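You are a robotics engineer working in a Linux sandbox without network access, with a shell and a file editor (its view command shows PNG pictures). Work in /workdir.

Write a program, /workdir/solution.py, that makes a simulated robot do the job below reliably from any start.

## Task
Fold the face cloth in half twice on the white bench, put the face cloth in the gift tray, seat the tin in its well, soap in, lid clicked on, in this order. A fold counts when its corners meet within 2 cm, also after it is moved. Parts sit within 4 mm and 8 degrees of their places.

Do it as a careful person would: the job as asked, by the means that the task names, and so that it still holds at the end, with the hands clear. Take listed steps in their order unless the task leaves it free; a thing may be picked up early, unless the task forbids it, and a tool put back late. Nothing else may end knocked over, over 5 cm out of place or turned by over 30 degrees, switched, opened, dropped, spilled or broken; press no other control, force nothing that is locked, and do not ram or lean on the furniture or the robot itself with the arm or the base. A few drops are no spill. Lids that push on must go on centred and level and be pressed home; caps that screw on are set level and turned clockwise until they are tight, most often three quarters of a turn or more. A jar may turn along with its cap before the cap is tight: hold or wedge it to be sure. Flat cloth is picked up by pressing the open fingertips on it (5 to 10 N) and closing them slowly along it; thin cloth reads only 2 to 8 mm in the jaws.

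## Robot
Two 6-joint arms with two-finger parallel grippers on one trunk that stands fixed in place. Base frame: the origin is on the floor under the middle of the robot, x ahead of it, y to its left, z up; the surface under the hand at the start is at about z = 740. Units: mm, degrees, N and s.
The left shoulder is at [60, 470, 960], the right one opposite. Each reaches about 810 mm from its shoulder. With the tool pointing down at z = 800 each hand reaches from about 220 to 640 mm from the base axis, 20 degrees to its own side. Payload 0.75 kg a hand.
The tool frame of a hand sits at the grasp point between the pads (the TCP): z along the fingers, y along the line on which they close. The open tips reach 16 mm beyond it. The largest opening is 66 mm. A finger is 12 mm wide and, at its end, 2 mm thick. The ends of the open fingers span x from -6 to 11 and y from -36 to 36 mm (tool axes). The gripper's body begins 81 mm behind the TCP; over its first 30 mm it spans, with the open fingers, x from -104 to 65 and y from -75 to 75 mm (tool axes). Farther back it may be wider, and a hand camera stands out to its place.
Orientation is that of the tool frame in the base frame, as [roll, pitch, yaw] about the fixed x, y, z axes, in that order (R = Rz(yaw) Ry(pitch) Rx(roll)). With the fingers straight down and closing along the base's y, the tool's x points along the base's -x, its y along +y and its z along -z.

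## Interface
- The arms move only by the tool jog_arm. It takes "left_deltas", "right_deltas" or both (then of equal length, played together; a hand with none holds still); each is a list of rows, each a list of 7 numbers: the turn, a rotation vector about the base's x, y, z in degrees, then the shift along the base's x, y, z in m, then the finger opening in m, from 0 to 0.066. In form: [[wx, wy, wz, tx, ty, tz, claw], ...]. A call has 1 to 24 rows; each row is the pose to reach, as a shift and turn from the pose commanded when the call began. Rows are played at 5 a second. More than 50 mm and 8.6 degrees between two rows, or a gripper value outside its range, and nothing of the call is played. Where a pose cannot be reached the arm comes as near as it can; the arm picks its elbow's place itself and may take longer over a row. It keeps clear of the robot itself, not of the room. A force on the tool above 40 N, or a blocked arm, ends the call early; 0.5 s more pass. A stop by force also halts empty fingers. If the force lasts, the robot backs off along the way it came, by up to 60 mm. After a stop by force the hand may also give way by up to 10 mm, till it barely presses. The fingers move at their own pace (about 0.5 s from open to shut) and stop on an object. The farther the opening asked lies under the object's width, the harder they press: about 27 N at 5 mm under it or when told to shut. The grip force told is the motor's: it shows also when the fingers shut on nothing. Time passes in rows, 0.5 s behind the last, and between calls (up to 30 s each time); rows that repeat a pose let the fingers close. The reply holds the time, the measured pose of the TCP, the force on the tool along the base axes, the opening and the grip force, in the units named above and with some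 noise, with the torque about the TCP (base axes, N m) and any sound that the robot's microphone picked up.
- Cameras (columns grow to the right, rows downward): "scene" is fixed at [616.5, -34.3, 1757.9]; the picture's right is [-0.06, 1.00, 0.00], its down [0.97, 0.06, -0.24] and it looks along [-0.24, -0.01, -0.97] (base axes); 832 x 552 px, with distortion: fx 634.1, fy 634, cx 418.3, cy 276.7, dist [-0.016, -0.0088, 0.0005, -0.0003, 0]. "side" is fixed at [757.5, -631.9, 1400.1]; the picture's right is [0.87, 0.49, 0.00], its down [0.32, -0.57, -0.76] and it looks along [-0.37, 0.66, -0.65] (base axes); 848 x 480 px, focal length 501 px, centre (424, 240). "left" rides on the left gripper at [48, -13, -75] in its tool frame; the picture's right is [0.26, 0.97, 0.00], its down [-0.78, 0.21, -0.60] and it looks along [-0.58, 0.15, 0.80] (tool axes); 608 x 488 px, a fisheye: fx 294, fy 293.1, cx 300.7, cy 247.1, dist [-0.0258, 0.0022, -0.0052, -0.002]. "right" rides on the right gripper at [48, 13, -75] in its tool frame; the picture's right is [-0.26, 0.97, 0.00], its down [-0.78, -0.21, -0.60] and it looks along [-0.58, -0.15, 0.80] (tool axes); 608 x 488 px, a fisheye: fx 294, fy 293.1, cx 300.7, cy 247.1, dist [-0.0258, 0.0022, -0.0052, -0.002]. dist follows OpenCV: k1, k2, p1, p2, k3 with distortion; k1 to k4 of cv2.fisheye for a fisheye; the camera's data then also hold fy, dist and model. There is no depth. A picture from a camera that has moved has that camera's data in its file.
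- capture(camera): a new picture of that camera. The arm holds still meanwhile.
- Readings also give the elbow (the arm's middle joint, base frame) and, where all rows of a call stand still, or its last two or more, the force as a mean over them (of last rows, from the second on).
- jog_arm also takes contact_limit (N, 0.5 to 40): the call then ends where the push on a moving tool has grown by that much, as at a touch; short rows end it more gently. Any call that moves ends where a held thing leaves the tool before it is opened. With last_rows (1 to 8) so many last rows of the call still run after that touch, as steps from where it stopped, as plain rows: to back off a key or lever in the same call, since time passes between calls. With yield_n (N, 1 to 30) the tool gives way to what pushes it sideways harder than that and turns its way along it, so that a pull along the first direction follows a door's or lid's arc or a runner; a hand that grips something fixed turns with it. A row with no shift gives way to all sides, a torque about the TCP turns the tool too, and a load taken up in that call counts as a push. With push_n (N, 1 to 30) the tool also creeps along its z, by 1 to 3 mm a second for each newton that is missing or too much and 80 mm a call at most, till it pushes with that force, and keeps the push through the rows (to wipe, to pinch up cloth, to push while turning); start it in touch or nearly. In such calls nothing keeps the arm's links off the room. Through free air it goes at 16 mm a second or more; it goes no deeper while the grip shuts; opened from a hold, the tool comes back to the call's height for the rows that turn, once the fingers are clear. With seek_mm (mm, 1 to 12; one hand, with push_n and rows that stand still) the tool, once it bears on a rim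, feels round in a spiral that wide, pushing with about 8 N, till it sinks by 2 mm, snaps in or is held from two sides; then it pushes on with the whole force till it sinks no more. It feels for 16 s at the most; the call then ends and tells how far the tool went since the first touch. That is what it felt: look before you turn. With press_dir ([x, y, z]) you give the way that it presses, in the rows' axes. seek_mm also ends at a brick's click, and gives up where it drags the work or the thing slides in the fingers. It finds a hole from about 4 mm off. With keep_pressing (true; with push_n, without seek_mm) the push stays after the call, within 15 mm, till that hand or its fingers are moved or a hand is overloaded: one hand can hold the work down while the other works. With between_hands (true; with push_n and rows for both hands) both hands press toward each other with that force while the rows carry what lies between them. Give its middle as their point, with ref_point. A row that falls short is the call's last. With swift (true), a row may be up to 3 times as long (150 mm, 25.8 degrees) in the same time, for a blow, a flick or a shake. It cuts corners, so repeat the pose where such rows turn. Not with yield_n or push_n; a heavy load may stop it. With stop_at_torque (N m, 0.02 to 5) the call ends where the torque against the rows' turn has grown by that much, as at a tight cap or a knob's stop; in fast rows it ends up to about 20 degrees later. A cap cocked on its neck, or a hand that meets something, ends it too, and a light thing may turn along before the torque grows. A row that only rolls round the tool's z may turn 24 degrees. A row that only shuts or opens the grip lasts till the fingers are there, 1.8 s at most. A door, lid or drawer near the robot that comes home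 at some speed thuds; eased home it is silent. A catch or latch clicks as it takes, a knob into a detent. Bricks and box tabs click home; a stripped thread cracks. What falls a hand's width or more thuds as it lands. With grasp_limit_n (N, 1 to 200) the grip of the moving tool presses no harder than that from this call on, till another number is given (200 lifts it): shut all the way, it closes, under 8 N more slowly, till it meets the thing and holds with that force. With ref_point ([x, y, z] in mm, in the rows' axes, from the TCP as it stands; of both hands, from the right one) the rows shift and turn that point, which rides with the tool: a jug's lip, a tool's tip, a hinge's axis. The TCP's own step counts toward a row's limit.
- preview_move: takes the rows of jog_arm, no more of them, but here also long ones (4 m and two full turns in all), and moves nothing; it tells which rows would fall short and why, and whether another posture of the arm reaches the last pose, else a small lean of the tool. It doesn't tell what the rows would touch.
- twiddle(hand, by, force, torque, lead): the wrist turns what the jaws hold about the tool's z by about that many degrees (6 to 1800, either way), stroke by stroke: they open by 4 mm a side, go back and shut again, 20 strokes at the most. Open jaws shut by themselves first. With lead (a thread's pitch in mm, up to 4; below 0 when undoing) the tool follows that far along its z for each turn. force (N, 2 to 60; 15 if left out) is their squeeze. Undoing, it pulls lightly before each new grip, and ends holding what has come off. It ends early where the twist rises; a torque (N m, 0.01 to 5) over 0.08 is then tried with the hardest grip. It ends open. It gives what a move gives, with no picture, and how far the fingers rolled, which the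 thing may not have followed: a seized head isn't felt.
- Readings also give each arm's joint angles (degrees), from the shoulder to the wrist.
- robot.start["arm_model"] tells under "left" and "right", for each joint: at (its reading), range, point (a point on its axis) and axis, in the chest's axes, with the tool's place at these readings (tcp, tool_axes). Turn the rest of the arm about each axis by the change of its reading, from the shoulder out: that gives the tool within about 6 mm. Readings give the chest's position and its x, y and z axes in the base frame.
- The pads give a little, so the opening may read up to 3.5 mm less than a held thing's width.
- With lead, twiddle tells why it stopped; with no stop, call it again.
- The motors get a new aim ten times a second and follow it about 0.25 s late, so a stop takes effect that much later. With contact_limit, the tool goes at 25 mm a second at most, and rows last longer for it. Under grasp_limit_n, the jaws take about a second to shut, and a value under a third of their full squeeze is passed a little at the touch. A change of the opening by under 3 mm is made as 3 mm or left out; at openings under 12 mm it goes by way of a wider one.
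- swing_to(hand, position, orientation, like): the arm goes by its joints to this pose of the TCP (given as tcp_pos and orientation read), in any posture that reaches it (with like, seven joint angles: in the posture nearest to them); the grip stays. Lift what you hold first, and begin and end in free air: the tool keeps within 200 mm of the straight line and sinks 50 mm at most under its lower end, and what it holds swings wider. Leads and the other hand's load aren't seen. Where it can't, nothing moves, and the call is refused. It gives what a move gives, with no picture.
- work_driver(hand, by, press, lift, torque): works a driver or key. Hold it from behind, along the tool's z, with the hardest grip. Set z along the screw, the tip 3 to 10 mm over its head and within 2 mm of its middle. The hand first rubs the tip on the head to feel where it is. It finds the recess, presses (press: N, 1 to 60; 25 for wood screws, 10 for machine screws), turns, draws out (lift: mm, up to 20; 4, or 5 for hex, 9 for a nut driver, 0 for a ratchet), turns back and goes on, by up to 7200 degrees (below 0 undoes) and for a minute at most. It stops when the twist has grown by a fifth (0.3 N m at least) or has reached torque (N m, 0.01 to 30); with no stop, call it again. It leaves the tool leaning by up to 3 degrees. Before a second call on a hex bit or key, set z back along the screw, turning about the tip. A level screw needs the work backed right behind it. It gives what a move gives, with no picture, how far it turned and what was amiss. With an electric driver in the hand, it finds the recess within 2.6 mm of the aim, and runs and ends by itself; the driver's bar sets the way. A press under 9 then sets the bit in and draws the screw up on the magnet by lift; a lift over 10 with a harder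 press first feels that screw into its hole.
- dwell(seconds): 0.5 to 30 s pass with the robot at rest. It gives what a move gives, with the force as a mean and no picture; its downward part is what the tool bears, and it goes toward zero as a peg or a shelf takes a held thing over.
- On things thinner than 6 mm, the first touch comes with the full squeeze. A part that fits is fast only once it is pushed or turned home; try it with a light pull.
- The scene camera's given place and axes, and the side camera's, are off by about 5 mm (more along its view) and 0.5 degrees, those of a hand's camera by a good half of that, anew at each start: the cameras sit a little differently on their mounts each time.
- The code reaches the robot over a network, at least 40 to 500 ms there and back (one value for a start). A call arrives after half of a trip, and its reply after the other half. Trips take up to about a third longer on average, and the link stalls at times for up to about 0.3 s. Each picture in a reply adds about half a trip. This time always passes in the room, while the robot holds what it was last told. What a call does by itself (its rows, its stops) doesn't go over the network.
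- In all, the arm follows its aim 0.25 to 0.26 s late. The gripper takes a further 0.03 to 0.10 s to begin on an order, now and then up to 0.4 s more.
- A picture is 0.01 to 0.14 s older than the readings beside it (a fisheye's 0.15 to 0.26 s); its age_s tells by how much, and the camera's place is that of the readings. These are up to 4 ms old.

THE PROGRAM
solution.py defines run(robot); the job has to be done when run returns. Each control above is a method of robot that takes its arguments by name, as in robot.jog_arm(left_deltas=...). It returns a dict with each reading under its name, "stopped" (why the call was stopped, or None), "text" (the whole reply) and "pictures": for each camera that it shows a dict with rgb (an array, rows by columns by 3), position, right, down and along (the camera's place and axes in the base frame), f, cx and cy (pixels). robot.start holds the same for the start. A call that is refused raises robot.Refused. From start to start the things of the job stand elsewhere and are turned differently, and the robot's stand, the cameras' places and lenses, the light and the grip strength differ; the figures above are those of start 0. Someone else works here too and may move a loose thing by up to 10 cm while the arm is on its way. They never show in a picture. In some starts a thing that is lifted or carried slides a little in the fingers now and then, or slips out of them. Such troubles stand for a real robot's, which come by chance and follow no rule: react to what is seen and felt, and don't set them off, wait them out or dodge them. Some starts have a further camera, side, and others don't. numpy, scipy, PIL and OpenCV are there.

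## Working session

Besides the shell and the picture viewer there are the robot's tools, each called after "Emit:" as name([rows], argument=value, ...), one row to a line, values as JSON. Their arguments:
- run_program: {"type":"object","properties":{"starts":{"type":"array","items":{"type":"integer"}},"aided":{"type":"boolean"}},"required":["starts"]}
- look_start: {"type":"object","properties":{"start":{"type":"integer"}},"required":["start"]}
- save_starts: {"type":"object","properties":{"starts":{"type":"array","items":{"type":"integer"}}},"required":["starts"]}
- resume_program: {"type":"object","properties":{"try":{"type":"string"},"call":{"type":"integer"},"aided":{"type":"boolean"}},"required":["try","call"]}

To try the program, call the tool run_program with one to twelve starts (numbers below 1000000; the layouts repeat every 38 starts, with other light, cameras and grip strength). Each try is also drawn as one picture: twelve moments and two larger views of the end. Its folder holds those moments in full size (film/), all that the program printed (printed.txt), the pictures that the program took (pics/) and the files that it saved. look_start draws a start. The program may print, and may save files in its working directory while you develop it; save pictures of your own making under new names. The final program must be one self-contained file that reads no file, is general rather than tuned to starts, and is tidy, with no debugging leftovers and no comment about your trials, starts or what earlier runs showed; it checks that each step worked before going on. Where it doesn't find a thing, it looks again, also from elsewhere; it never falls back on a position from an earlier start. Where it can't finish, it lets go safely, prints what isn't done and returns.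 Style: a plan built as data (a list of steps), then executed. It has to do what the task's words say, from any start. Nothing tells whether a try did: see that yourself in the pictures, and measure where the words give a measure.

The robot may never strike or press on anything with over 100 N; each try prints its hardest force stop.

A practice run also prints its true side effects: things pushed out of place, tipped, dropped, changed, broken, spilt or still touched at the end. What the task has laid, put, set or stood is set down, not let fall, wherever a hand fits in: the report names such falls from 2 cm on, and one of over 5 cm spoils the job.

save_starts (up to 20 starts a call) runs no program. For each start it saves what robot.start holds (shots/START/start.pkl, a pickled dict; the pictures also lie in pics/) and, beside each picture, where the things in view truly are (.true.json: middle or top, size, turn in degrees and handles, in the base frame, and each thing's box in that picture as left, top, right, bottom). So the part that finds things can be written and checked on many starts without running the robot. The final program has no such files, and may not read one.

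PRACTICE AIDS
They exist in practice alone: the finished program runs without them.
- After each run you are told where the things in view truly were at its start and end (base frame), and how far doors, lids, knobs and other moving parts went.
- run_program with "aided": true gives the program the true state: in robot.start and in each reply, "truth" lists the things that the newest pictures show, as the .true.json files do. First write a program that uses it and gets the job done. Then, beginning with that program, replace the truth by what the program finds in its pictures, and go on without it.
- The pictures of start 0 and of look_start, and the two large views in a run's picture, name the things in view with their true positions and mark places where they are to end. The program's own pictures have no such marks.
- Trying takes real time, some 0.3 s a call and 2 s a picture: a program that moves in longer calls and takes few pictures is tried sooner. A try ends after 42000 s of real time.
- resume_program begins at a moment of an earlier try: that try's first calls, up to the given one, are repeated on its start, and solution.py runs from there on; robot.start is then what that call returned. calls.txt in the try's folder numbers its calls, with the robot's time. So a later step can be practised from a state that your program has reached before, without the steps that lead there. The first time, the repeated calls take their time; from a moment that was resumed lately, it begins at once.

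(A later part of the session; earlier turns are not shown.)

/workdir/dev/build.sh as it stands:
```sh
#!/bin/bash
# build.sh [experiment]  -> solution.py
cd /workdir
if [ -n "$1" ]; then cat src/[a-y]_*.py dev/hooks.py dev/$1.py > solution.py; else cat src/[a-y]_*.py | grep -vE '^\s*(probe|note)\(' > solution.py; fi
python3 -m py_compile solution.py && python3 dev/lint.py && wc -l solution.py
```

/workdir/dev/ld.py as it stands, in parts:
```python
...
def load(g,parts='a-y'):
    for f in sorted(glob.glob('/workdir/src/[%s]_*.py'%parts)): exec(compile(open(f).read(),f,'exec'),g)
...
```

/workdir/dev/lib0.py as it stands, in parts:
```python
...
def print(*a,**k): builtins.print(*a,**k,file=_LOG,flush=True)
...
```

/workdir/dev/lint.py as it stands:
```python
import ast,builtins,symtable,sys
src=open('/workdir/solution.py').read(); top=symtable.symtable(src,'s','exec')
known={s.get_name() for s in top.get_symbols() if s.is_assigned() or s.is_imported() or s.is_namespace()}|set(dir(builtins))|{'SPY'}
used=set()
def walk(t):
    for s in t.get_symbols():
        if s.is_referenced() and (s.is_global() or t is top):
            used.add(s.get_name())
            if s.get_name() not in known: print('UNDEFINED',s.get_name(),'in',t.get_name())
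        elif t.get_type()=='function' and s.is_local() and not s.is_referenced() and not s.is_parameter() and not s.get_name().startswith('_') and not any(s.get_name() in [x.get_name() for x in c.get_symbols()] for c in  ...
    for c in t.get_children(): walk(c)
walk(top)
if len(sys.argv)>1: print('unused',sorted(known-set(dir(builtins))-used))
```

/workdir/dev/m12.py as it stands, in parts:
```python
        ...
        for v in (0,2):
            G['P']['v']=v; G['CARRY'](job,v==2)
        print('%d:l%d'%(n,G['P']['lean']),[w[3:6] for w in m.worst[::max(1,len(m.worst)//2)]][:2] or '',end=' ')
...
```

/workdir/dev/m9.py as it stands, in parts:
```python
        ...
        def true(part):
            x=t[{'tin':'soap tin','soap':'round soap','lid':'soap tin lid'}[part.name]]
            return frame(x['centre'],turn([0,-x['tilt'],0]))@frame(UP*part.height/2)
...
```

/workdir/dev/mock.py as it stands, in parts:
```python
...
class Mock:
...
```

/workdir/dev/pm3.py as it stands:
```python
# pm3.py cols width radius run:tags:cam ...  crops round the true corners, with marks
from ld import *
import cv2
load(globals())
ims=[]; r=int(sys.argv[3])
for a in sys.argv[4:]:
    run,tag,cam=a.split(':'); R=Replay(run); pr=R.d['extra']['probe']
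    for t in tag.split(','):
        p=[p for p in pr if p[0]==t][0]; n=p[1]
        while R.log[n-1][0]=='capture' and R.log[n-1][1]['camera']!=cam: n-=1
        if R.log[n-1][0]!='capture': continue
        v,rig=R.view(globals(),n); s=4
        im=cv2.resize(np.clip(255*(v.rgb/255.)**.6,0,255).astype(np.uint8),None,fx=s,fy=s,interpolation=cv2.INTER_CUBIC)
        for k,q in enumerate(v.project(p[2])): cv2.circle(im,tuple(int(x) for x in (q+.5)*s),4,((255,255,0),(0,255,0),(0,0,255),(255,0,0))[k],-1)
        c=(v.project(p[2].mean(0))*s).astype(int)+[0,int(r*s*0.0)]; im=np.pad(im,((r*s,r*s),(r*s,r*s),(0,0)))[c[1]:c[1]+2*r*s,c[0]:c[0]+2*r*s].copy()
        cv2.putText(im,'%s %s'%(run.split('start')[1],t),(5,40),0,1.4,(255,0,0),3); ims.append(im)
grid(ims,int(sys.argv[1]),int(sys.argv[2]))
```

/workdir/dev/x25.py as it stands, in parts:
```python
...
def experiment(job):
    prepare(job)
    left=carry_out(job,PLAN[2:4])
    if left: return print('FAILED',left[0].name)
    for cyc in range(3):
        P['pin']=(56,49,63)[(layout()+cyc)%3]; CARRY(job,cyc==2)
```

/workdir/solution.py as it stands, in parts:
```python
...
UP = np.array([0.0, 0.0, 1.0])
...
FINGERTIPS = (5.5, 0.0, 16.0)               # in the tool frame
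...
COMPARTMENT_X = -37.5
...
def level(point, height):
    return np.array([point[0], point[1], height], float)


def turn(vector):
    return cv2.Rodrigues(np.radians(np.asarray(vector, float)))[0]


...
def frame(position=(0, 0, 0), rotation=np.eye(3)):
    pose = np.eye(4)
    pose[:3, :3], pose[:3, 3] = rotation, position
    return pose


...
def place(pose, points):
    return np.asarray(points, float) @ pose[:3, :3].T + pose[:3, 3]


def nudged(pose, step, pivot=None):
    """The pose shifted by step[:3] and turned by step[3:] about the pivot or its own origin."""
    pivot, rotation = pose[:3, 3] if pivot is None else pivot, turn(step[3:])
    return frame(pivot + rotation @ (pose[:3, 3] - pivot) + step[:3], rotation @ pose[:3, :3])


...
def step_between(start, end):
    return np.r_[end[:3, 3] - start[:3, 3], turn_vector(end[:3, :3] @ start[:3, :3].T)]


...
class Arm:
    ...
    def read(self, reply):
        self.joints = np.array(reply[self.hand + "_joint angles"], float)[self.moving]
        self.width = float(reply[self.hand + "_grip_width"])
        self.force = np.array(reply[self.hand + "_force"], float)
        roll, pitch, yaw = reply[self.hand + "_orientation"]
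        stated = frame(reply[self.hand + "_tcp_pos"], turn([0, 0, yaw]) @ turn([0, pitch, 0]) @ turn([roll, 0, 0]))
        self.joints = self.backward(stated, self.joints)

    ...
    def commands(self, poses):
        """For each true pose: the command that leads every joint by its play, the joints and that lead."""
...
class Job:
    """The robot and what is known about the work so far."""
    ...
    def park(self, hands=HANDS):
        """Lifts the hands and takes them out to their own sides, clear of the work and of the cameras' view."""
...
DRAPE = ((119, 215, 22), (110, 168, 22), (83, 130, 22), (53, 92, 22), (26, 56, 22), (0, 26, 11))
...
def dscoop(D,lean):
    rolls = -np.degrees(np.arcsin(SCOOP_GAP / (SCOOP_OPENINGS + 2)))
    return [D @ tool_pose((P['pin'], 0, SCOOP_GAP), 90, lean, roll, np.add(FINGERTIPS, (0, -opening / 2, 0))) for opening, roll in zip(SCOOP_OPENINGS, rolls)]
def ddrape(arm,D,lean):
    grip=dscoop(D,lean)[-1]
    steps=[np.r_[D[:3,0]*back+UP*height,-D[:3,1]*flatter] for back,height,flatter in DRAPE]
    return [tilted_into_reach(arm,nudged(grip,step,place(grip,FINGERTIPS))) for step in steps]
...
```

```bash
cd /workdir && cat > dev/t89.py <<'E'
import sys,json; sys.path.insert(0,'/workdir/dev'); from mock import *
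import os; os.chdir('/tmp')
G={}; exec(open('/workdir/solution.py').read(),G); globals().update({k:v for k,v in G.items() if k[0]!='_'})
P['pin']=56
for n in (1,20,27,0,30,14):
    m=Mock(G,n); job=Job(m); job.park(); arm=job.rig.left
    t=[t for t in json.load(open('/workdir/shots/%d/pics/000_scene.true.json'%n))['things'] if t['name']=='gift tray' and 'centre' in t][0]
    T=frame(level(t['centre'],740),turn(UP*t['yaw']))
    print(n,t['centre'],t['yaw'])
    for name,D in(('near-left',frame((COMPARTMENT_X-70,-70,5),turn(UP*45))),('far-left',frame((COMPARTMENT_X-70,70,5),turn(UP*-45)))):
        D=T@D; grip=dscoop(D,0)[-1]
        raw=[nudged(grip,np.r_[D[:3,0]*b+UP*h,-D[:3,1]*f],place(grip,FINGERTIPS)) for b,h,f in DRAPE]
        path=ddrape(arm,D,0); J=np.array([e[1] for e in arm.commands(path)])
        print('  ',name,'tilt',[round(np.linalg.norm(step_between(a,b)[3:])) for a,b in zip(raw,path)],'J4',J[:,3].round(),'J5',J[:,4].round(),'J6',J[:,5].round())
print(arm.limits.T)
E
python3 dev/t89.py
```

```text
1 [532.0, 169.0, 754.0] -90.0
   near-left tilt [0, 0, 0, 0, 0, 0] J4 [ 59.  83. 108. 126. 135. 122.] J5 [20. 17. 19. 25. 31. 21.] J6 [ 20.  -5. -32. -53. -65. -53.]
   far-left tilt [9, 7, 11, 17, 23, 19] J4 [53. 51. 50. 49. 48. 40.] J5 [105. 104. 101.  97.  93.  86.] J6 [-25. -28. -36. -45. -53. -50.]
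20 [584.0, 192.0, 754.0] -74.0
   near-left tilt [0, 0, 0, 0, 0, 0] J4 [ 22.  59. 141. 161. 166. 159.] J5 [12.  5.  8. 16. 25. 14.] J6 [ 65.  28. -55. -75. -81. -75.]
   far-left tilt [11, 8, 10, 14, 19, 15] J4 [57. 55. 55. 54. 54. 44.] J5 [95. 95. 93. 91. 88. 83.] J6 [-20. -22. -28. -36. -45. -41.]
27 [538.0, 220.0, 754.0] -89.0
   near-left tilt [0, 0, 0, 0, 0, 0] J4 [ 66.  86. 105. 119. 128. 115.] J5 [23. 22. 24. 29. 35. 25.] J6 [ 11. -11. -33. -51. -63. -52.]
   far-left tilt [4, 2, 7, 14, 20, 17] J4 [51. 49. 47. 46. 45. 37.] J5 [111. 109. 106. 101.  97.  89.] J6 [-24. -27. -35. -45. -53. -51.]
0 [569.0, 210.0, 754.0] -95.0
   near-left tilt [0, 0, 0, 0, 0, 0] J4 [ 61.  74.  88. 100. 109.  93.] J5 [32. 29. 29. 32. 35. 28.] J6 [ 13.  -2. -20. -36. -49. -35.]
   far-left tilt [26, 24, 28, 34, 40, 34] J4 [49. 48. 47. 46. 46. 38.] J5 [103. 101.  98.  92.  87.  79.] J6 [-45. -47. -54. -62. -70. -65.]
30 [491.0, 359.0, 754.0] -89.0
   near-left tilt [0, 0, 0, 0, 0, 0] J4 [ 74.  86.  94. 101. 105.  96.] J5 [38. 37. 39. 43. 47. 37.] J6 [-10. -25. -39. -52. -63. -57.]
   far-left tilt [0, 0, 0, 0, 0, 0] J4 [40. 38. 37. 36. 35. 28.] J5 [114. 110. 110. 112. 115. 107.] J6 [-41. -46. -48. -49. -49. -52.]
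14 [623.0, 292.0, 754.0] -83.0
   near-left tilt [0, 0, 0, 0, 0, 0] J4 [ 57.  70.  87. 102. 112.  94.] J5 [30. 27. 26. 29. 32. 25.] J6 [ 19.   3. -16. -34. -48. -32.]
   far-left tilt [32, 29, 33, 39, 45, 38] J4 [52. 50. 49. 49. 49. 42.] J5 [98. 97. 93. 88. 83. 75.] J6 [-48. -49. -56. -65. -73. -67.]
[[-175. -104.    2. -175. -105. -175.]
 [ 175.   70.  178.  175.  126.  175.]]
```

```bash
cd /workdir && sed -i 's/CARRY(job,cyc==2)/CARRY(job,False)/' dev/x25.py && dev/build.sh x25 && sed -i "s/G\['CARRY'\](job,v==2)/G['CARRY'](job,v==2 and 'TRAY' in os.environ)/" dev/m12.py && python3 dev/m12.py
```

```text
1824 solution.py
0:l5  1:l19  2:l0  3:l5  4:l0  5:l10  6:l10  7:l16  8:l9  9:l0  10:l10  11:l8  12:l0  13:l0  14:l4  15:l0  16:l6  17:l18  18:l13  19:l10  20:l3  21:l0  22:l2  23:l8  24:l4  25:l9  26:l0  27:l8  28:l2  29:l12  30:l0  31:l0  32:l2  33:l0  34:l8  35:l13  36:l9  37:l25  
```

Emit:
run_program(starts=[2014,2016,2017,2018,2019,2020,2023,2026,2027,2028,2029,2030], aided=true)

```text
start 2014: the program ran to its end; ended at 202 s after 119 calls; force stops 0; side effects: none; picture: runs/044_start2014/film.png
truly, at the start (base frame, mm): face cloth middle [528.0, -172.0, 743.0], its own corners [[333.0, -66.0, 743.0], [420.0, -355.0, 743.0], [713.0, -274.0, 743.0], [626.0, 15.0, 743.0]], 100% lying open; white bench top [680.0, 190.0, 740.0], turned -90.0 degrees; gift tray top [572.0, 248.0, 745.0], turned -95.0 degrees; gift tray middle [569.0, 210.0, 754.0], turned -95.0 degrees; soap tin middle [330.0, 313.0, 760.0], turned -129.0 degrees; round soap middle [366.0, 205.0, 758.0], turned 90.0 degrees; soap tin lid middle [318.0, 130.0, 752.0], turned -172.0 degrees; tin board middle [366.0, 205.0, 743.0], turned -90.0 degrees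; folded yellow t-shirt middle [503.0, 556.0, 775.0], turned -89.0 degrees; folded yellow t-shirt middle [520.0, 561.0, 755.0], turned -91.0 degrees; shirt board middle [510.0, 560.0, 743.0], turned -90.0 degrees
truly, at the end (base frame, mm): face cloth middle [337.0, -61.0, 757.0], its own corners [[391.0, 25.0, 743.0], [387.0, 22.0, 749.0], [400.0, 16.0, 755.0], [349.0, 19.0, 743.0]], 26% lying open; white bench top [680.0, 190.0, 740.0], turned -90.0 degrees; gift tray top [572.0, 248.0, 745.0], turned -95.0 degrees; gift tray middle [569.0, 210.0, 754.0], turned -95.0 degrees; soap tin middle [330.0, 313.0, 760.0], turned -129.0 degrees; round soap middle [366.0, 205.0, 758.0], turned 90.0 degrees; soap tin lid middle [318.0, 130.0, 752.0], turned -172.0 degrees; tin board middle [366.0, 205.0, 743.0], turned -90.0 degrees
f12 c14 f14 c26 f26 c51

start 2016: the program ran to its end; ended at 223 s after 124 calls; force stops 0; side effects: none; picture: runs/044_start2016/film.png
truly, at the start (base frame, mm): face cloth middle [535.0, -55.0, 743.0], its own corners [[354.0, 73.0, 743.0], [406.0, -224.0, 743.0], [706.0, -178.0, 743.0], [654.0, 119.0, 743.0]], 100% lying open; white bench top [680.0, 290.0, 740.0], turned -90.0 degrees; gift tray top [560.0, 337.0, 745.0], turned -95.0 degrees; gift tray middle [557.0, 300.0, 754.0], turned -95.0 degrees; soap tin middle [366.0, 395.0, 760.0], turned 90.0 degrees; round soap middle [366.0, 305.0, 758.0], turned 90.0 degrees; soap tin lid middle [340.0, 192.0, 752.0], turned 126.0 degrees; tin board middle [366.0, 305.0, 743.0], turned -90.0 degrees
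truly, at the end (base frame, mm): face cloth middle [339.0, -65.0, 756.0], its own corners [[389.0, 25.0, 743.0], [399.0, 21.0, 743.0], [396.0, 28.0, 746.0], [410.0, -50.0, 745.0]], 28% lying open; white bench top [680.0, 290.0, 740.0], turned -90.0 degrees; gift tray top [560.0, 337.0, 745.0], turned -95.0 degrees; gift tray middle [557.0, 300.0, 754.0], turned -95.0 degrees; soap tin middle [366.0, 395.0, 760.0], turned 90.0 degrees; round soap middle [366.0, 305.0, 758.0], turned 90.0 degrees; soap tin lid middle [340.0, 192.0, 752.0], turned 126.0 degrees; tin board middle [366.0, 305.0, 743.0], turned -90.0 degrees
f10 c19 f19 c34 f34 c79

start 2017: the program ran to its end; ended at 250 s after 122 calls; force stops 0; side effects: none; picture: runs/044_start2017/film.png
truly, at the start (base frame, mm): face cloth middle [547.0, -192.0, 743.0], its own corners [[358.0, -76.0, 743.0], [430.0, -370.0, 743.0], [726.0, -303.0, 743.0], [654.0, -10.0, 743.0]], 100% lying open; white bench top [680.0, 190.0, 740.0], turned -90.0 degrees; gift tray top [585.0, 233.0, 745.0], turned -105.0 degrees; gift tray middle [575.0, 197.0, 754.0], turned -105.0 degrees; soap tin middle [311.0, 336.0, 758.0], turned 29.0 degrees; round soap middle [366.0, 205.0, 758.0], turned 90.0 degrees; soap tin lid middle [332.0, 109.0, 752.0], turned -157.0 degrees; tin board middle [366.0, 205.0, 743.0], turned -90.0 degrees; folded yellow t-shirt middle [503.0, 556.0, 775.0], turned -89.0 degrees
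truly, at the end (base frame, mm): face cloth middle [314.0, -82.0, 757.0], its own corners [[356.0, -1.0, 743.0], [352.0, 6.0, 747.0], [356.0, 7.0, 751.0], [274.0, -6.0, 741.0]], 26% lying open; white bench top [680.0, 190.0, 740.0], turned -90.0 degrees; gift tray top [585.0, 233.0, 745.0], turned -105.0 degrees; gift tray middle [575.0, 197.0, 754.0], turned -105.0 degrees; soap tin middle [311.0, 336.0, 758.0], turned 29.0 degrees; round soap middle [366.0, 205.0, 758.0], turned 90.0 degrees; soap tin lid middle [332.0, 109.0, 752.0], turned -157.0 degrees; tin board middle [366.0, 205.0, 743.0], turned -90.0 degrees
f12 c18 f18 c39 f39 c83

start 2018: the program ran to its end; ended at 197 s after 118 calls; force stops 0; side effects: none; picture: runs/044_start2018/film.png
truly, at the start (base frame, mm): face cloth middle [502.0, -126.0, 743.0], its own corners [[343.0, 29.0, 743.0], [348.0, -273.0, 743.0], [651.0, -275.0, 743.0], [647.0, 27.0, 743.0]], 100% lying open; white bench top [680.0, 290.0, 740.0], turned -90.0 degrees; gift tray top [565.0, 348.0, 745.0], turned -90.0 degrees; gift tray middle [564.0, 311.0, 754.0], turned -90.0 degrees; soap tin middle [352.0, 421.0, 760.0], turned 68.0 degrees; round soap middle [366.0, 305.0, 758.0], turned 90.0 degrees; soap tin lid middle [331.0, 190.0, 752.0], turned 15.0 degrees; tin board middle [366.0, 305.0, 743.0], turned -90.0 degrees; folded yellow t-shirt middle [504.0, 656.0, 775.0], turned -89.0 degrees; folded yellow t-shirt middle [521.0, 661.0, 755.0], turned -91.0 degrees; shirt board middle [510.0, 660.0, 743.0], turned -90.0 degrees
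truly, at the end (base frame, mm): face cloth middle [332.0, -71.0, 756.0], its own corners [[409.0, 6.0, 743.0], [410.0, -7.0, 748.0], [420.0, -6.0, 744.0], [386.0, -49.0, 743.0]], 28% lying open; white bench top [680.0, 290.0, 740.0], turned -90.0 degrees; gift tray top [565.0, 348.0, 745.0], turned -90.0 degrees; gift tray middle [564.0, 311.0, 754.0], turned -90.0 degrees; soap tin middle [352.0, 421.0, 760.0], turned 68.0 degrees; round soap middle [366.0, 305.0, 758.0], turned 90.0 degrees; soap tin lid middle [331.0, 190.0, 752.0], turned 15.0 degrees; tin board middle [366.0, 305.0, 743.0], turned -90.0 degrees
f13 c13 f13 c25 f25 c59

start 2019: the program ran to its end; ended at 212 s after 121 calls; force stops 0; side effects: none; picture: runs/044_start2019/film.png
truly, at the start (base frame, mm): face cloth middle [569.0, -114.0, 743.0], its own corners [[411.0, 41.0, 743.0], [414.0, -261.0, 743.0], [718.0, -263.0, 743.0], [714.0, 39.0, 743.0]], 100% lying open; white bench top [730.0, 290.0, 740.0], turned -90.0 degrees; gift tray top [622.0, 327.0, 745.0], turned -88.0 degrees; gift tray middle [623.0, 289.0, 754.0], turned -88.0 degrees; soap tin middle [409.0, 383.0, 760.0], turned 87.0 degrees; round soap middle [404.0, 293.0, 758.0], turned 87.0 degrees; soap tin lid middle [399.0, 203.0, 752.0], turned 87.0 degrees; tin board middle [404.0, 293.0, 743.0], turned -93.0 degrees; folded yellow t-shirt middle [554.0, 656.0, 775.0], turned -89.0 degrees
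truly, at the end (base frame, mm): face cloth middle [378.0, -39.0, 760.0], its own corners [[425.0, 29.0, 743.0], [415.0, 44.0, 743.0], [424.0, 41.0, 746.0], [392.0, 31.0, 743.0]], 25% lying open; white bench top [730.0, 290.0, 740.0], turned -90.0 degrees; gift tray top [622.0, 327.0, 745.0], turned -88.0 degrees; gift tray middle [623.0, 289.0, 754.0], turned -88.0 degrees; soap tin middle [409.0, 383.0, 760.0], turned 87.0 degrees; round soap middle [404.0, 293.0, 758.0], turned 87.0 degrees; soap tin lid middle [399.0, 203.0, 752.0], turned 87.0 degrees; tin board middle [404.0, 293.0, 743.0], turned -93.0 degrees
f17 c15 f15 c38 f38 c33

start 2020: the program ran to its end; ended at 214 s after 121 calls; force stops 0; side effects: none; picture: runs/044_start2020/film.png
truly, at the start (base frame, mm): face cloth middle [519.0, -187.0, 743.0], its own corners [[384.0, -12.0, 743.0], [345.0, -311.0, 743.0], [646.0, -355.0, 743.0], [684.0, -56.0, 743.0]], 100% lying open; white bench top [680.0, 190.0, 740.0], turned -90.0 degrees; gift tray top [579.0, 236.0, 745.0], turned -94.0 degrees; gift tray middle [577.0, 199.0, 754.0], turned -94.0 degrees; soap tin middle [333.0, 311.0, 760.0], turned 63.0 degrees; round soap middle [366.0, 205.0, 758.0], turned 90.0 degrees; soap tin lid middle [315.0, 105.0, 751.0], turned 104.0 degrees; tin board middle [366.0, 205.0, 743.0], turned -90.0 degrees; folded yellow t-shirt middle [504.0, 556.0, 775.0], turned -89.0 degrees; folded yellow t-shirt middle [521.0, 561.0, 755.0], turned -91.0 degrees; shirt board middle [510.0, 560.0, 743.0], turned -90.0 degrees
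truly, at the end (base frame, mm): face cloth middle [347.0, -72.0, 755.0], its own corners [[394.0, 19.0, 743.0], [387.0, 21.0, 745.0], [390.0, 19.0, 751.0], [370.0, -4.0, 743.0]], 27% lying open; white bench top [680.0, 190.0, 740.0], turned -90.0 degrees; gift tray top [579.0, 236.0, 745.0], turned -94.0 degrees; gift tray middle [577.0, 199.0, 754.0], turned -94.0 degrees; soap tin middle [333.0, 311.0, 760.0], turned 63.0 degrees; round soap middle [366.0, 205.0, 758.0], turned 90.0 degrees; soap tin lid middle [315.0, 105.0, 751.0], turned 104.0 degrees; tin board middle [366.0, 205.0, 743.0], turned -90.0 degrees
f19 c20 f20 c26 f26 c33

start 2023: the program ran to its end; ended at 215 s after 120 calls; force stops 0; side effects: none; picture: runs/044_start2023/film.png
truly, at the start (base frame, mm): face cloth middle [456.0, -69.0, 743.0], its own corners [[299.0, 87.0, 743.0], [300.0, -215.0, 743.0], [604.0, -219.0, 743.0], [602.0, 83.0, 743.0]], 100% lying open; white bench top [630.0, 290.0, 740.0], turned -90.0 degrees; gift tray top [521.0, 356.0, 745.0], turned -91.0 degrees; gift tray middle [520.0, 318.0, 754.0], turned -91.0 degrees; soap tin middle [289.0, 445.0, 759.0], turned -29.0 degrees; round soap middle [316.0, 305.0, 758.0], turned 90.0 degrees; soap tin lid middle [274.0, 185.0, 751.0], turned -123.0 degrees; tin board middle [316.0, 305.0, 743.0], turned -90.0 degrees; folded yellow t-shirt middle [454.0, 656.0, 775.0], turned -89.0 degrees; folded yellow t-shirt middle [471.0, 661.0, 755.0], turned -91.0 degrees; shirt board middle [460.0, 660.0, 743.0], turned -90.0 degrees
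truly, at the end (base frame, mm): face cloth middle [344.0, -61.0, 759.0], its own corners [[384.0, 22.0, 743.0], [385.0, 25.0, 748.0], [388.0, 28.0, 753.0], [365.0, 2.0, 743.0]], 26% lying open; white bench top [630.0, 290.0, 740.0], turned -90.0 degrees; gift tray top [521.0, 356.0, 745.0], turned -91.0 degrees; gift tray middle [520.0, 318.0, 754.0], turned -91.0 degrees; soap tin middle [289.0, 445.0, 759.0], turned -29.0 degrees; round soap middle [316.0, 305.0, 758.0], turned 90.0 degrees; soap tin lid middle [274.0, 185.0, 751.0], turned -123.0 degrees; tin board middle [316.0, 305.0, 743.0], turned -90.0 degrees
f16 c19 f19 c31 f31 c34

start 2026: the program ran to its end; ended at 206 s after 123 calls; force stops 0; side effects: none; picture: runs/044_start2026/film.png
truly, at the start (base frame, mm): face cloth middle [496.0, -126.0, 743.0], its own corners [[314.0, 1.0, 743.0], [368.0, -296.0, 743.0], [668.0, -248.0, 743.0], [614.0, 49.0, 743.0]], 100% lying open; white bench top [680.0, 240.0, 740.0], turned -90.0 degrees; gift tray top [584.0, 296.0, 745.0], turned -96.0 degrees; gift tray middle [580.0, 259.0, 754.0], turned -96.0 degrees; soap tin middle [366.0, 345.0, 760.0], turned 90.0 degrees; round soap middle [366.0, 255.0, 758.0], turned 90.0 degrees; soap tin lid middle [332.0, 175.0, 752.0], turned -69.0 degrees; tin board middle [366.0, 255.0, 743.0], turned -90.0 degrees; folded yellow t-shirt middle [504.0, 606.0, 775.0], turned -89.0 degrees; folded yellow t-shirt middle [521.0, 611.0, 755.0], turned -91.0 degrees; shirt board middle [510.0, 610.0, 743.0], turned -90.0 degrees
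truly, at the end (base frame, mm): face cloth middle [342.0, -31.0, 757.0], its own corners [[395.0, 59.0, 743.0], [382.0, 55.0, 751.0], [389.0, 57.0, 761.0], [362.0, 53.0, 743.0]], 26% lying open; white bench top [680.0, 240.0, 740.0], turned -90.0 degrees; gift tray top [584.0, 296.0, 745.0], turned -96.0 degrees; gift tray middle [580.0, 259.0, 754.0], turned -96.0 degrees; soap tin middle [366.0, 345.0, 760.0], turned 90.0 degrees; round soap middle [366.0, 255.0, 758.0], turned 90.0 degrees; soap tin lid middle [332.0, 175.0, 752.0], turned -69.0 degrees; tin board middle [366.0, 255.0, 743.0], turned -90.0 degrees
f12 c13 f13 c18 f18 c33

start 2027: the program ran to its end; ended at 208 s after 120 calls; force stops 0; side effects: none; picture: runs/044_start2027/film.png
truly, at the start (base frame, mm): face cloth middle [450.0, -85.0, 743.0], its own corners [[250.0, 11.0, 743.0], [351.0, -274.0, 743.0], [639.0, -177.0, 743.0], [538.0, 107.0, 743.0]], 100% lying open; white bench top [630.0, 290.0, 740.0], turned -90.0 degrees; gift tray top [539.0, 345.0, 745.0], turned -96.0 degrees; gift tray middle [534.0, 308.0, 754.0], turned -96.0 degrees; soap tin middle [283.0, 389.0, 760.0], turned 67.0 degrees; round soap middle [313.0, 312.0, 758.0], turned 89.0 degrees; soap tin lid middle [292.0, 196.0, 752.0], turned 141.0 degrees; tin board middle [313.0, 312.0, 743.0], turned -91.0 degrees; folded yellow t-shirt middle [454.0, 656.0, 775.0], turned -89.0 degrees; folded yellow t-shirt middle [471.0, 661.0, 755.0], turned -91.0 degrees; shirt board middle [460.0, 660.0, 743.0], turned -90.0 degrees
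truly, at the end (base frame, mm): face cloth middle [343.0, -22.0, 756.0], its own corners [[394.0, 62.0, 743.0], [389.0, 63.0, 749.0], [404.0, 56.0, 752.0], [357.0, 61.0, 743.0]], 26% lying open; white bench top [630.0, 290.0, 740.0], turned -90.0 degrees; gift tray top [539.0, 345.0, 745.0], turned -96.0 degrees; gift tray middle [534.0, 308.0, 754.0], turned -96.0 degrees; soap tin middle [283.0, 389.0, 760.0], turned 67.0 degrees; round soap middle [313.0, 312.0, 758.0], turned 89.0 degrees; soap tin lid middle [292.0, 196.0, 752.0], turned 141.0 degrees; tin board middle [313.0, 312.0, 743.0], turned -91.0 degrees
f9 c18 f18 c36 f36 c47

start 2028: the program ran to its end; ended at 245 s after 128 calls; force stops 0; side effects: none; picture: runs/044_start2028/film.png
truly, at the start (base frame, mm): face cloth middle [570.0, -78.0, 743.0], its own corners [[424.0, 89.0, 743.0], [404.0, -212.0, 743.0], [707.0, -238.0, 743.0], [727.0, 63.0, 743.0]], 100% lying open; white bench top [730.0, 290.0, 740.0], turned -90.0 degrees; gift tray top [619.0, 330.0, 745.0], turned -83.0 degrees; gift tray middle [623.0, 292.0, 754.0], turned -83.0 degrees; soap tin middle [375.0, 446.0, 759.0], turned -20.0 degrees; round soap middle [416.0, 305.0, 758.0], turned 90.0 degrees; soap tin lid middle [383.0, 217.0, 752.0], turned -54.0 degrees; tin board middle [416.0, 305.0, 743.0], turned -90.0 degrees; folded yellow t-shirt middle [554.0, 656.0, 775.0], turned -89.0 degrees
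truly, at the end (base frame, mm): face cloth middle [387.0, -66.0, 756.0], its own corners [[401.0, 34.0, 743.0], [405.0, 30.0, 749.0], [406.0, 31.0, 758.0], [382.0, 8.0, 743.0]], 26% lying open; white bench top [730.0, 290.0, 740.0], turned -90.0 degrees; gift tray top [619.0, 330.0, 745.0], turned -83.0 degrees; gift tray middle [623.0, 292.0, 754.0], turned -83.0 degrees; soap tin middle [375.0, 446.0, 759.0], turned -20.0 degrees; round soap middle [416.0, 305.0, 758.0], turned 90.0 degrees; soap tin lid middle [383.0, 217.0, 752.0], turned -54.0 degrees; tin board middle [416.0, 305.0, 743.0], turned -90.0 degrees
f16 c24 f24 c24 f24 c33

start 2029: the program ran to its end; ended at 203 s after 118 calls; force stops 0; side effects: none; picture: runs/044_start2029/film.png
truly, at the start (base frame, mm): face cloth middle [480.0, -226.0, 743.0], its own corners [[315.0, -78.0, 743.0], [332.0, -380.0, 743.0], [636.0, -368.0, 743.0], [618.0, -66.0, 743.0]], 100% lying open; white bench top [680.0, 190.0, 740.0], turned -90.0 degrees; gift tray top [572.0, 248.0, 745.0], turned -85.0 degrees; gift tray middle [575.0, 211.0, 754.0], turned -85.0 degrees; soap tin middle [332.0, 336.0, 760.0], turned -1.0 degrees; round soap middle [349.0, 230.0, 758.0], turned 88.0 degrees; soap tin lid middle [347.0, 140.0, 752.0], turned 88.0 degrees; tin board middle [349.0, 230.0, 743.0], turned -92.0 degrees; folded yellow t-shirt middle [504.0, 556.0, 775.0], turned -89.0 degrees; folded yellow t-shirt middle [521.0, 561.0, 755.0], turned -91.0 degrees; shirt board middle [510.0, 560.0, 743.0], turned -90.0 degrees
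truly, at the end (base frame, mm): face cloth middle [344.0, -32.0, 755.0], its own corners [[405.0, 53.0, 743.0], [389.0, 58.0, 748.0], [403.0, 48.0, 755.0], [381.0, 41.0, 743.0]], 27% lying open; white bench top [680.0, 190.0, 740.0], turned -90.0 degrees; gift tray top [572.0, 248.0, 745.0], turned -85.0 degrees; gift tray middle [575.0, 211.0, 754.0], turned -85.0 degrees; soap tin middle [332.0, 336.0, 760.0], turned -1.0 degrees; round soap middle [349.0, 230.0, 758.0], turned 88.0 degrees; soap tin lid middle [347.0, 140.0, 752.0], turned 88.0 degrees; tin board middle [349.0, 230.0, 743.0], turned -92.0 degrees
f20 c20 f20 c21 f21 c26

start 2030: the program ran to its end; ended at 229 s after 129 calls; force stops 0; side effects: none; picture: runs/044_start2030/film.png
truly, at the start (base frame, mm): face cloth middle [510.0, -221.0, 743.0], its own corners [[323.0, -102.0, 743.0], [389.0, -397.0, 743.0], [687.0, -335.0, 743.0], [620.0, -41.0, 743.0]], 100% lying open; white bench top [680.0, 190.0, 740.0], turned -90.0 degrees; gift tray top [579.0, 231.0, 745.0], turned -102.0 degrees; gift tray middle [572.0, 195.0, 754.0], turned -102.0 degrees; soap tin middle [366.0, 295.0, 760.0], turned 90.0 degrees; round soap middle [366.0, 205.0, 758.0], turned 90.0 degrees; soap tin lid middle [317.0, 132.0, 751.0], turned 95.0 degrees; tin board middle [366.0, 205.0, 743.0], turned -90.0 degrees
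truly, at the end (base frame, mm): face cloth middle [360.0, -80.0, 755.0], its own corners [[422.0, 1.0, 743.0], [418.0, 3.0, 748.0], [426.0, -4.0, 756.0], [405.0, -12.0, 743.0]], 27% lying open; white bench top [680.0, 190.0, 740.0], turned -90.0 degrees; gift tray top [579.0, 231.0, 745.0], turned -102.0 degrees; gift tray middle [572.0, 195.0, 754.0], turned -102.0 degrees; soap tin middle [366.0, 295.0, 760.0], turned 90.0 degrees; round soap middle [366.0, 205.0, 758.0], turned 90.0 degrees; soap tin lid middle [317.0, 132.0, 751.0], turned 95.0 degrees; tin board middle [366.0, 205.0, 743.0], turned -90.0 degrees
f19 c18 f18 c17 f17 c22
```

```bash
cd /workdir && python3 dev/t68.py 044 pin,inset,lean | awk -F'|' 'NR==1 || $2 ~ /\.[01]$/' | sort -t'|' -k2.6,2.6 -s; python3 dev/t88.py 044
```

```text
['pin', 'inset', 'lean'] |st|lo z touch,down,open|w|before c3 c0 c1 (xy rel c2)|dx 3 0 1|dy 3 0 1|mean|z|spread
 49   0   0|2027.0|  2  44  23|  9   9| -2  -2  -4  -8  -4  -9| 11   1   4|-15  -7  -4| -1 -16|  3   6  13  22| 10  19
 49   0   3|2018.0|  2  47  27| 10   9| -4   6  -6  -4  -1  -6| 14   4   3|-12  -8  -3| -2  -4|  3   8  14  22| 13  14
 49   0   9|2030.0|  4  40  19| 10   9| -2   8  -4   6  -8 -10| 14   4   8| -9  -8  -3|  4 -12|  3   8  15  21| 20  18
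 56   2   0|2026.0|  2  42  21|  9   9| -5   9  -9   2  -6  -3|  9   0   6|-11  -6  -4|  0 -13|  3   7  14  22| 13  14
 56   3   3|2014.0|  2  45  24| 11  10| -5   2 -10  -1  -8  -9| 10   5   8|-16 -10  -3|  2 -17|  3   8  14  23| 12  15
 56   4   0|2029.0|  2  43  23|  9   9|  0   5  -4   7  -7 -13| 11   1  10| -8  -6  -5| -1 -15|  3   7   8  21| 21  20
 56   5   2|2017.0|  1  45  24| 10   9| -3   5 -10   3  -8  -7| 19  10   9|-15  -3   0|  8 -26|  3   3   8  17| 13  19
 56   5   6|2020.0|  2  47  26|  9   9|  4  10  -1   5  -4  -8| 13   1   7|  1   7   4|  0  -9|  3   4   4  18| 19  20
 56   6   0|2023.0|  3  44  24| 10   9|  5   6   0  -1  -3  -8|  8  -1   4|  2   1   2| -2 -10|  3   3   8  21| 16  19
 63   7   8|2019.0|  2  48  27| 10  10| -7  10  -9   4  -8  -7| 14   6   8|-17   0  -1| 12 -23|  3   5   9  21| 18  15
 63  10   0|2016.0|  2  47  26| 10  10|  0  10  -6   1  -4   0| 17   7   6| -7  -9  -2|  6 -19|  3   3  10  21| 11  19
 63  11  11|2028.0|  4  38  16| 11  10|  0  14  -6   6  -6  -1| 20   6   8| -4 -10  -2| 15 -31|  3   3   9  18| 17  25
 49   1   0|2014.1|  2  48  28| 11  10|  5 -14  -6 -11   0 -13|  6   1   2|-11  -6  -1| -5 -11|  3   5  12  21| 15  27
 49   3   0|2029.1|  2  43  23|  9   9| 10  -3  -3   2   1 -18|  2   1   0| -4   5   3| -7  -1|  3   6   7  21| 20  22
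 49   4   0|2017.1|  1  46  26| 10   9| 14 -13   0   0   1  -7| 13   3   3|-17   1   1| -4 -15|  3   3   6  14| 19  40
 49   4   0|2026.1|  2  45  25|  9   9|  4  -2 -10  -2  -1  -7|  6   4   3| -8   3   1| -4 -18|  3   3  13  23| 14  19
 49   5   0|2023.1|  2  45  24| 10   9| 13   8  -1   0   0  -6| 19  12   4| -9  -7   1|  4 -21|  3   3   6  16| 19  32
 49   8   3|2020.1|  2  40  20| 10  10| 18  10   2  12   3  -4|  4  -3   0| -3   7   3| -6 -15|  3   3   3  15| 20  26
 56   7   1|2019.1|  2  44  25| 10  10|  7  -8  -3   4  -1  -8| 19   7   8|-15   5   1|  4 -25|  3   3   4  15| 15  38
 56  15   0|2016.1|  3  43  23| 10  10| 17   1   0  -8   2  -2| 15   1  -1|-11   4   6| -2 -15|  3   3   7  12| 19  34
 56  20   2|2028.1|  3  47  26| 10   9| 21   7  -1  -3   2  -4|  3   2   0| -8  -2   2|  4 -28|  3   3   9  21| 25  24
 63  16   0|2027.1|  2  46  26| 11  11|  7 -18  -4 -15   0 -13| 12   3   2|-14   5   2|  1 -17|  3   3  10  17| 19  36
 63  16   2|2018.1|  2  42  21| 11  10| 10  -5  -2 -12   2  -9| 10   2   4|-10 -12  -1|  8 -10|  3   3   8   7| 14  25
 63  18   6|2030.1|  6  45  25| 13  12| 13  -2  -1  -2  -1 -13| -4  -4  -4| -1  -1   1| -4   0|  3   4   9  17| 18  17
12
fold2    tips -243.5 -391.1 218.0 sd  28.4  21.8   1.8 w 50.0
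     c3   0.0   4.0   3.0  sd   0.0   0.6   0.0  | vs c2 delta   0.0   0.0 sd   0.0   0.0 | tool -96.6 -453.8 227.6
     c0  -4.6  -2.6   8.5  sd   1.6   3.1   0.9  | vs c2 delta   0.0   0.0 sd   0.0   0.0 | tool -94.5 -445.5 222.7
     c1  -4.2  -9.7  14.0  sd   3.1   3.1   1.3  | vs c2 delta   0.0   0.0 sd   0.0   0.0 | tool -92.5 -442.4 216.8
     c2   1.9  -3.5  22.0  sd   3.3   3.5   0.7  | vs c2 delta   0.0   0.0 sd   0.0   0.0 | tool -92.6 -448.4 208.8
touch3   tips  22.8   1.1   9.4 sd   5.3   1.4   0.8 w 65.8
     c3   1.4   4.4   3.0  sd   1.0   1.4   0.3  | vs c2 delta  -2.4  -0.5 sd   1.4   0.6 | tool   2.3  21.8  18.2
     c0  -2.0  -0.2   9.5  sd   1.9   3.7   2.1  | vs c2 delta  -1.7  -0.1 sd   2.0   1.0 | tool   5.7  24.2  10.6
     c1  -3.0  -9.1  15.0  sd   3.6   4.0   1.9  | vs c2 delta  -1.9  -0.1 sd   1.1   0.8 | tool  14.8  24.6   5.0
     c2   4.6  -1.8  24.5  sd   3.6   3.9   2.0  | vs c2 delta   0.0   0.0 sd   0.0   0.0 | tool   7.5  15.2  -3.1
under3   tips  43.7  -1.1  10.0 sd   4.3   1.0   1.0 w 23.1
     c3  -9.0   3.6   4.0  sd   1.3   2.6   1.2  | vs c2 delta   7.0   3.2 sd   3.6   4.7 | tool   1.7  10.8  15.7
     c0 -13.6  -1.2  11.0  sd   2.2   3.6   3.6  | vs c2 delta   6.6   2.9 sd   4.5   4.6 | tool   5.7  10.6   8.3
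     c1 -20.4  -9.8  19.0  sd   3.1   4.6   8.7  | vs c2 delta  -0.4   3.3 sd   5.6   4.3 | tool  14.5  11.3  -3.6
     c2 -13.9  -4.3  47.0  sd   2.6   7.5   4.1  | vs c2 delta   0.0   0.0 sd   0.0   0.0 | tool   8.7  -9.1 -23.7
pinch3   tips  46.9  -0.9  11.1 sd   4.6   1.4   1.3 w 9.7
     c3  -3.7   4.1   8.0  sd   1.3   2.5   1.4  | vs c2 delta  15.4   3.3 sd   2.6   4.7 | tool   1.6   5.0  15.6
     c0  -9.1  -1.6  15.5  sd   3.2   3.5   4.4  | vs c2 delta  14.1   2.7 sd   4.3   4.3 | tool   6.1   4.6   7.1
     c1 -15.5 -10.0  22.0  sd   4.4   4.0   8.0  | vs c2 delta   6.8   3.6 sd   5.9   4.2 | tool  14.5   5.9  -3.3
     c2 -18.2  -3.7  44.0  sd   2.2   7.4   3.7  | vs c2 delta   0.0   0.0 sd   0.0   0.0 | tool   8.7  -3.7 -23.5
lift3    tips  71.6  -1.2  57.2 sd   5.6   1.1   1.5 w 9.2
     c3  -3.0   3.6  53.5  sd   1.6   2.5   2.6  | vs c2 delta  28.6   3.5 sd   3.1   4.6 | tool   2.3   5.3  15.3
     c0  -9.9  -1.9  58.5  sd   4.4   3.7   4.5  | vs c2 delta  24.8   2.5 sd   6.4   4.2 | tool   6.5   4.8   6.9
     c1 -19.4 -10.9  64.0  sd   7.4   4.5   7.4  | vs c2 delta  14.0   3.3 sd   9.7   4.1 | tool  15.0   6.0  -4.2
     c2 -31.7  -4.2  81.5  sd   3.7   7.4   3.4  | vs c2 delta   0.0   0.0 sd   0.0   0.0 | tool   7.9  -2.5 -25.2
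hang3    tips 166.3   3.0 210.8 sd   5.9   1.3   2.0 w 9.1
     c3  -3.4   4.6 207.0  sd   2.1   2.4   3.0  | vs c2 delta  29.6   4.9 sd   3.3   5.2 | tool   1.6   5.7  15.7
     c0 -10.6  -2.5 212.0  sd   4.8   3.4   4.8  | vs c2 delta  25.3   3.5 sd   6.9   4.9 | tool   6.8   5.3   6.2
     c1 -19.7 -11.4 215.5  sd   8.1   4.4   7.0  | vs c2 delta  14.3   3.9 sd  10.0   4.3 | tool  15.4   6.1  -4.4
     c2 -33.2  -5.8 233.5  sd   4.1   7.6   3.4  | vs c2 delta   0.0   0.0 sd   0.0   0.0 | tool   7.9  -2.5 -25.2
down3    tips  48.9  -4.2  49.2 sd   6.1   1.7   3.0 w 9.1
     c3  -3.2   4.3  46.5  sd   1.6   2.4   4.1  | vs c2 delta  23.6   4.4 sd   2.7   4.7 | tool   1.5   4.8  15.8
     c0 -10.5  -2.2  53.0  sd   3.9   3.6   5.6  | vs c2 delta  20.5   3.0 sd   5.8   4.4 | tool   6.5   4.3   6.8
     c1 -18.0 -10.8  59.5  sd   6.2   4.2   8.9  | vs c2 delta  10.9   3.8 sd   8.1   4.3 | tool  14.5   5.9  -3.6
     c2 -26.2  -4.6  77.0  sd   3.3   7.3   5.2  | vs c2 delta   0.0   0.0 sd   0.0   0.0 | tool   8.8  -3.0 -23.9
open3    tips  48.7  -4.0  48.7 sd   6.2   1.7   3.3 w 65.8
     c3 -22.4   3.3  27.0  sd   1.8   3.1   7.7  | vs c2 delta  14.4   0.1 sd   7.4   7.1 | tool   3.1  31.5  15.5
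     c0 -32.3  -1.6  36.5  sd   4.9   4.4   7.8  | vs c2 delta   8.7   0.9 sd   9.6   5.4 | tool   6.8  30.9   0.8
     c1 -38.9 -10.9  46.0  sd   4.1   4.3   7.0  | vs c2 delta   1.5   0.6 sd   7.4   5.3 | tool  14.4  30.3  -9.7
     c2 -33.2  -4.3  65.0  sd   6.6   8.4   7.7  | vs c2 delta   0.0   0.0 sd   0.0   0.0 | tool   7.0  13.6 -19.1
carried  tips  24.9  -1.2 149.7 sd   7.1   1.5   1.8 w 65.8
     c3   9.3 -13.7   3.0  sd   7.2   9.5   0.0  | vs c2 delta  13.2  -9.2 sd   3.7   6.3 | tool  28.4 114.9 106.0
     c0  -4.2 -14.9   5.5  sd   5.6   8.5   2.1  | vs c2 delta   3.7  -4.9 sd   3.2   5.0 | tool  29.4 122.7  94.8
     c1   0.9 -19.9   9.5  sd   4.8   7.2   3.3  | vs c2 delta   6.8  -1.8 sd   2.0   2.5 | tool  32.4 115.9  93.8
     c2   0.8 -10.4  21.0  sd   5.2   8.6   1.8  | vs c2 delta   0.0   0.0 sd   0.0   0.0 | tool  25.4 108.8  86.5
```

```bash
cd /workdir
python3 dev/t68.py 031 tip3 | cut -d'|' -f1,2,3,4,6,7 ; python3 dev/t68.py 030 tip3,rise3 | awk -F'|' 'NR==1 || $2 ~ /\.0$/' | cut -d'|' -f1,2,3,4,6,7; python3 dev/pm3.py 2>&1 | tail -3; cat dev/pm.py; ls runs/044_start2014 runs/044_start2014/film | head -40
```

```text
['tip3'] |st|lo z touch,down,open|w|dx 3 0 1|dy 3 0 1
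 -8| 76.0|  2  31  12| 10   9| 21   3   1| -8  -7  -8
 -8| 76.1|  2  29  10| 12  10| 40   3  -4|-10   7   0
 -8| 80.0|  3  30  12|  9   9|  3  -5  -2| -8  -7  -7
 -8| 80.1|  3  29  11| 10   9|  0  -2  -5| -3   2  -1
 -8| 80.2|  3  27   9| 10   9| -3  -6  -2| -2  -4   0
 -8| 88.0|  2  30  11|  8   8| -4   4  -1|-14  -7 -10
 -8| 88.1|  3  28  11| 11  10| -5  -3  -3|-13  -5  -2
 -8| 88.2|  3  28  12| 15  14|-11  -8  -4| -8 -10  -1
 -8| 97.0|  2  27  10| 11  10| -6   6   5| -8   1  -2
 -8| 97.1|  4  27  10| 12  12| -5   6   0| -9  -1  -3
 -8| 97.2|  4  26   7| 12  12|  1   2   0| -6  -2  -2
-22| 78.0|  2  27   8| 10   9| 30   9   6|-11  -4  -7
-22| 78.1|  2  28   9| 10  10| 25   2  -1| -6   1   2
-22| 81.0|  2  28   9| 10  10| 32   8   8| -8  -3  -5
-22| 81.1|  3  27   8| 10   9|  9  11   5| -6   9   1
-22| 89.0|  2  29  11| 12  11|  0   1   1| -9   0  -1
-22| 89.1|  1  28  10| 12  12| 10   7   4|  1  -3  -3
-22| 89.2|  1  29  10| 12  10|  3  -1   1| -2   1   1
-22|102.0|  0  27   7|  9   9|  8  -4   1| -8  -6  -5
-22|102.1|  3  29  10| 11  10| 14  10   5| -1   4   1
-22|102.2|  2  30  12| 10   9| 34   6   3|-12   1   1
-36| 79.0|  2  26   8| 12  10| -2   2   3|-12   0  -2
-36| 79.1|  4  28   9| 13  11| -9   2   1|-15  -1  -1
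-36| 79.2|  4  28  10| 12  11| -3  -1   0|-13  -4  -3
-36| 85.0|  2  27   8| 12  11|  3   0   1| -8  -3  -5
-36| 85.1|  2  26   8| 12  11|  6   4   2| -4  -2  -3
-36| 85.2|  2  27   8| 12  10|  4  -1   0|  0   0  -1
-36| 92.0|  6  28   9| 12  10|  6   4   1| -5  -6  -2
-36| 92.1|  3  30  12| 12  11|  5   2   0| -5  -3  -5
-36| 92.2|  3  28  10| 10   9|  4   0   0| -4  -4  -4
-36|107.0|  2  31  13| 11   9|  9   0   4|-10  -7  -5
-36|107.1|  1  28  10| 10   9| 19  13   9| -3   3   2
-36|107.2|  2  31  14| 12  11| -1   1   0| -3  -2  -2
['tip3', 'rise3'] |st|lo z touch,down,open|w|dx 3 0 1|dy 3 0 1
 10   2| 76.0|  2  14   2|  9   9|  7  -3   0|-18 -10 -10
 10   2| 81.0|  3  13   4| 11  11| 21   6   5| -4   0  -2
 10   2| 92.0|  6  16   5| 12  12| 10  -2   0| -3  -6  -3
 10  14| 78.0|  1  23   8| 12  12|-16  -6  -4| -9  -4  -4
 10  14| 85.0|  3  24   9| 12  11|-12 -10  -7|-10  -5  -6
 10  14| 97.0|  2  24   8| 12  12| 11   8  -1| -3  -4  -4
 10  24| 80.0|  3  29  14| 10   9| -2  -9  -2| -7  -5  -5
 10  24| 89.0|  1  31  18| 13  12| -9  -8  -4| -5   2  -3
 10  24|107.0|  2  36  22| 12  11|-12 -15  -5|-10  -8  -5
 10  28| 79.0|  2  28  22| 12  12|  3   5   2|  5   3   0
 10  28| 88.0|  2  36  27| 12  11|-18 -21  -4|-10  -8  -3
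 10  28|102.0|  0  31  20| 12  11|-10 -12  -4| -8  -8  -6
    ims=[]; r=int(sys.argv[3])
                  ~~~~~~~~^^^
IndexError: list index out of range
# pm.py cols width run:tag[:cam] ...   montage of the pictures taken at probes
from ld import *
import cv2
ims=[]
for a in sys.argv[3:]:
    run,tag,*cam=a.split(':'); R=Replay(run); pr=R.d['extra']['probe']
    for t in tag.split(','):
      for p in [p for p in pr if p[0]==t.rstrip('+')][:None if t[-1]=='+' else 1]:
        n=p[1]; got=[]
        while n>0 and R.log[n-1][0]=='capture': got.insert(0,n); n-=1
        for n in got:
            c=R.log[n-1][1]['camera']
            if cam and c not in cam[0].split(','): continue
            im=R.rgb(n,c)
            if c in('scene','side'):
                G={}; load(G,'ab'); pic=R.reply(n)['pictures'][c]; v=G['View'](pic,G['stated_pose'](pic)); q=v.project(p[2].mean(0)).astype(int); r=110 if c=='side' else 130
                im=np.pad(im,((r,r),(r,r),(0,0)))[q[1]+r//5:q[1]+2*r-r//5,q[0]:q[0]+2*r]; im=cv2.resize(im,(608,488),interpolation=cv2.INTER_CUBIC)
            else: im=cv2.resize(im[20:380,80:528],(608,488))
            im=np.clip(255*(im/255.)**.8,0,255).astype(np.uint8)
            cv2.putText(im,'%s %s %s'%(run.split('start')[1],t,c),(5,22),0,.8,(255,0,0),2); ims.append(im)
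grid(ims,int(sys.argv[1]),int(sys.argv[2]))
runs/044_start2014:
calls.txt
film
film.png
log.pkl
out.txt
pics
printed.txt
solution.py

runs/044_start2014/film:
00_0s.png
01_15s.png
02_26s.png
03_39s.png
04_55s.png
05_72s.png
06_82s.png
07_98s.png
08_118s.png
09_134s.png
10_170s.png
11_202s.png
```

```bash
cd /workdir && python3 dev/pm.py 4 400 044_start2014:touch3,under3,down3,open3 044_start2023:touch3,under3,down3,open3 044_start2019:touch3,under3,down3,open3
```

```text
(no output)
```

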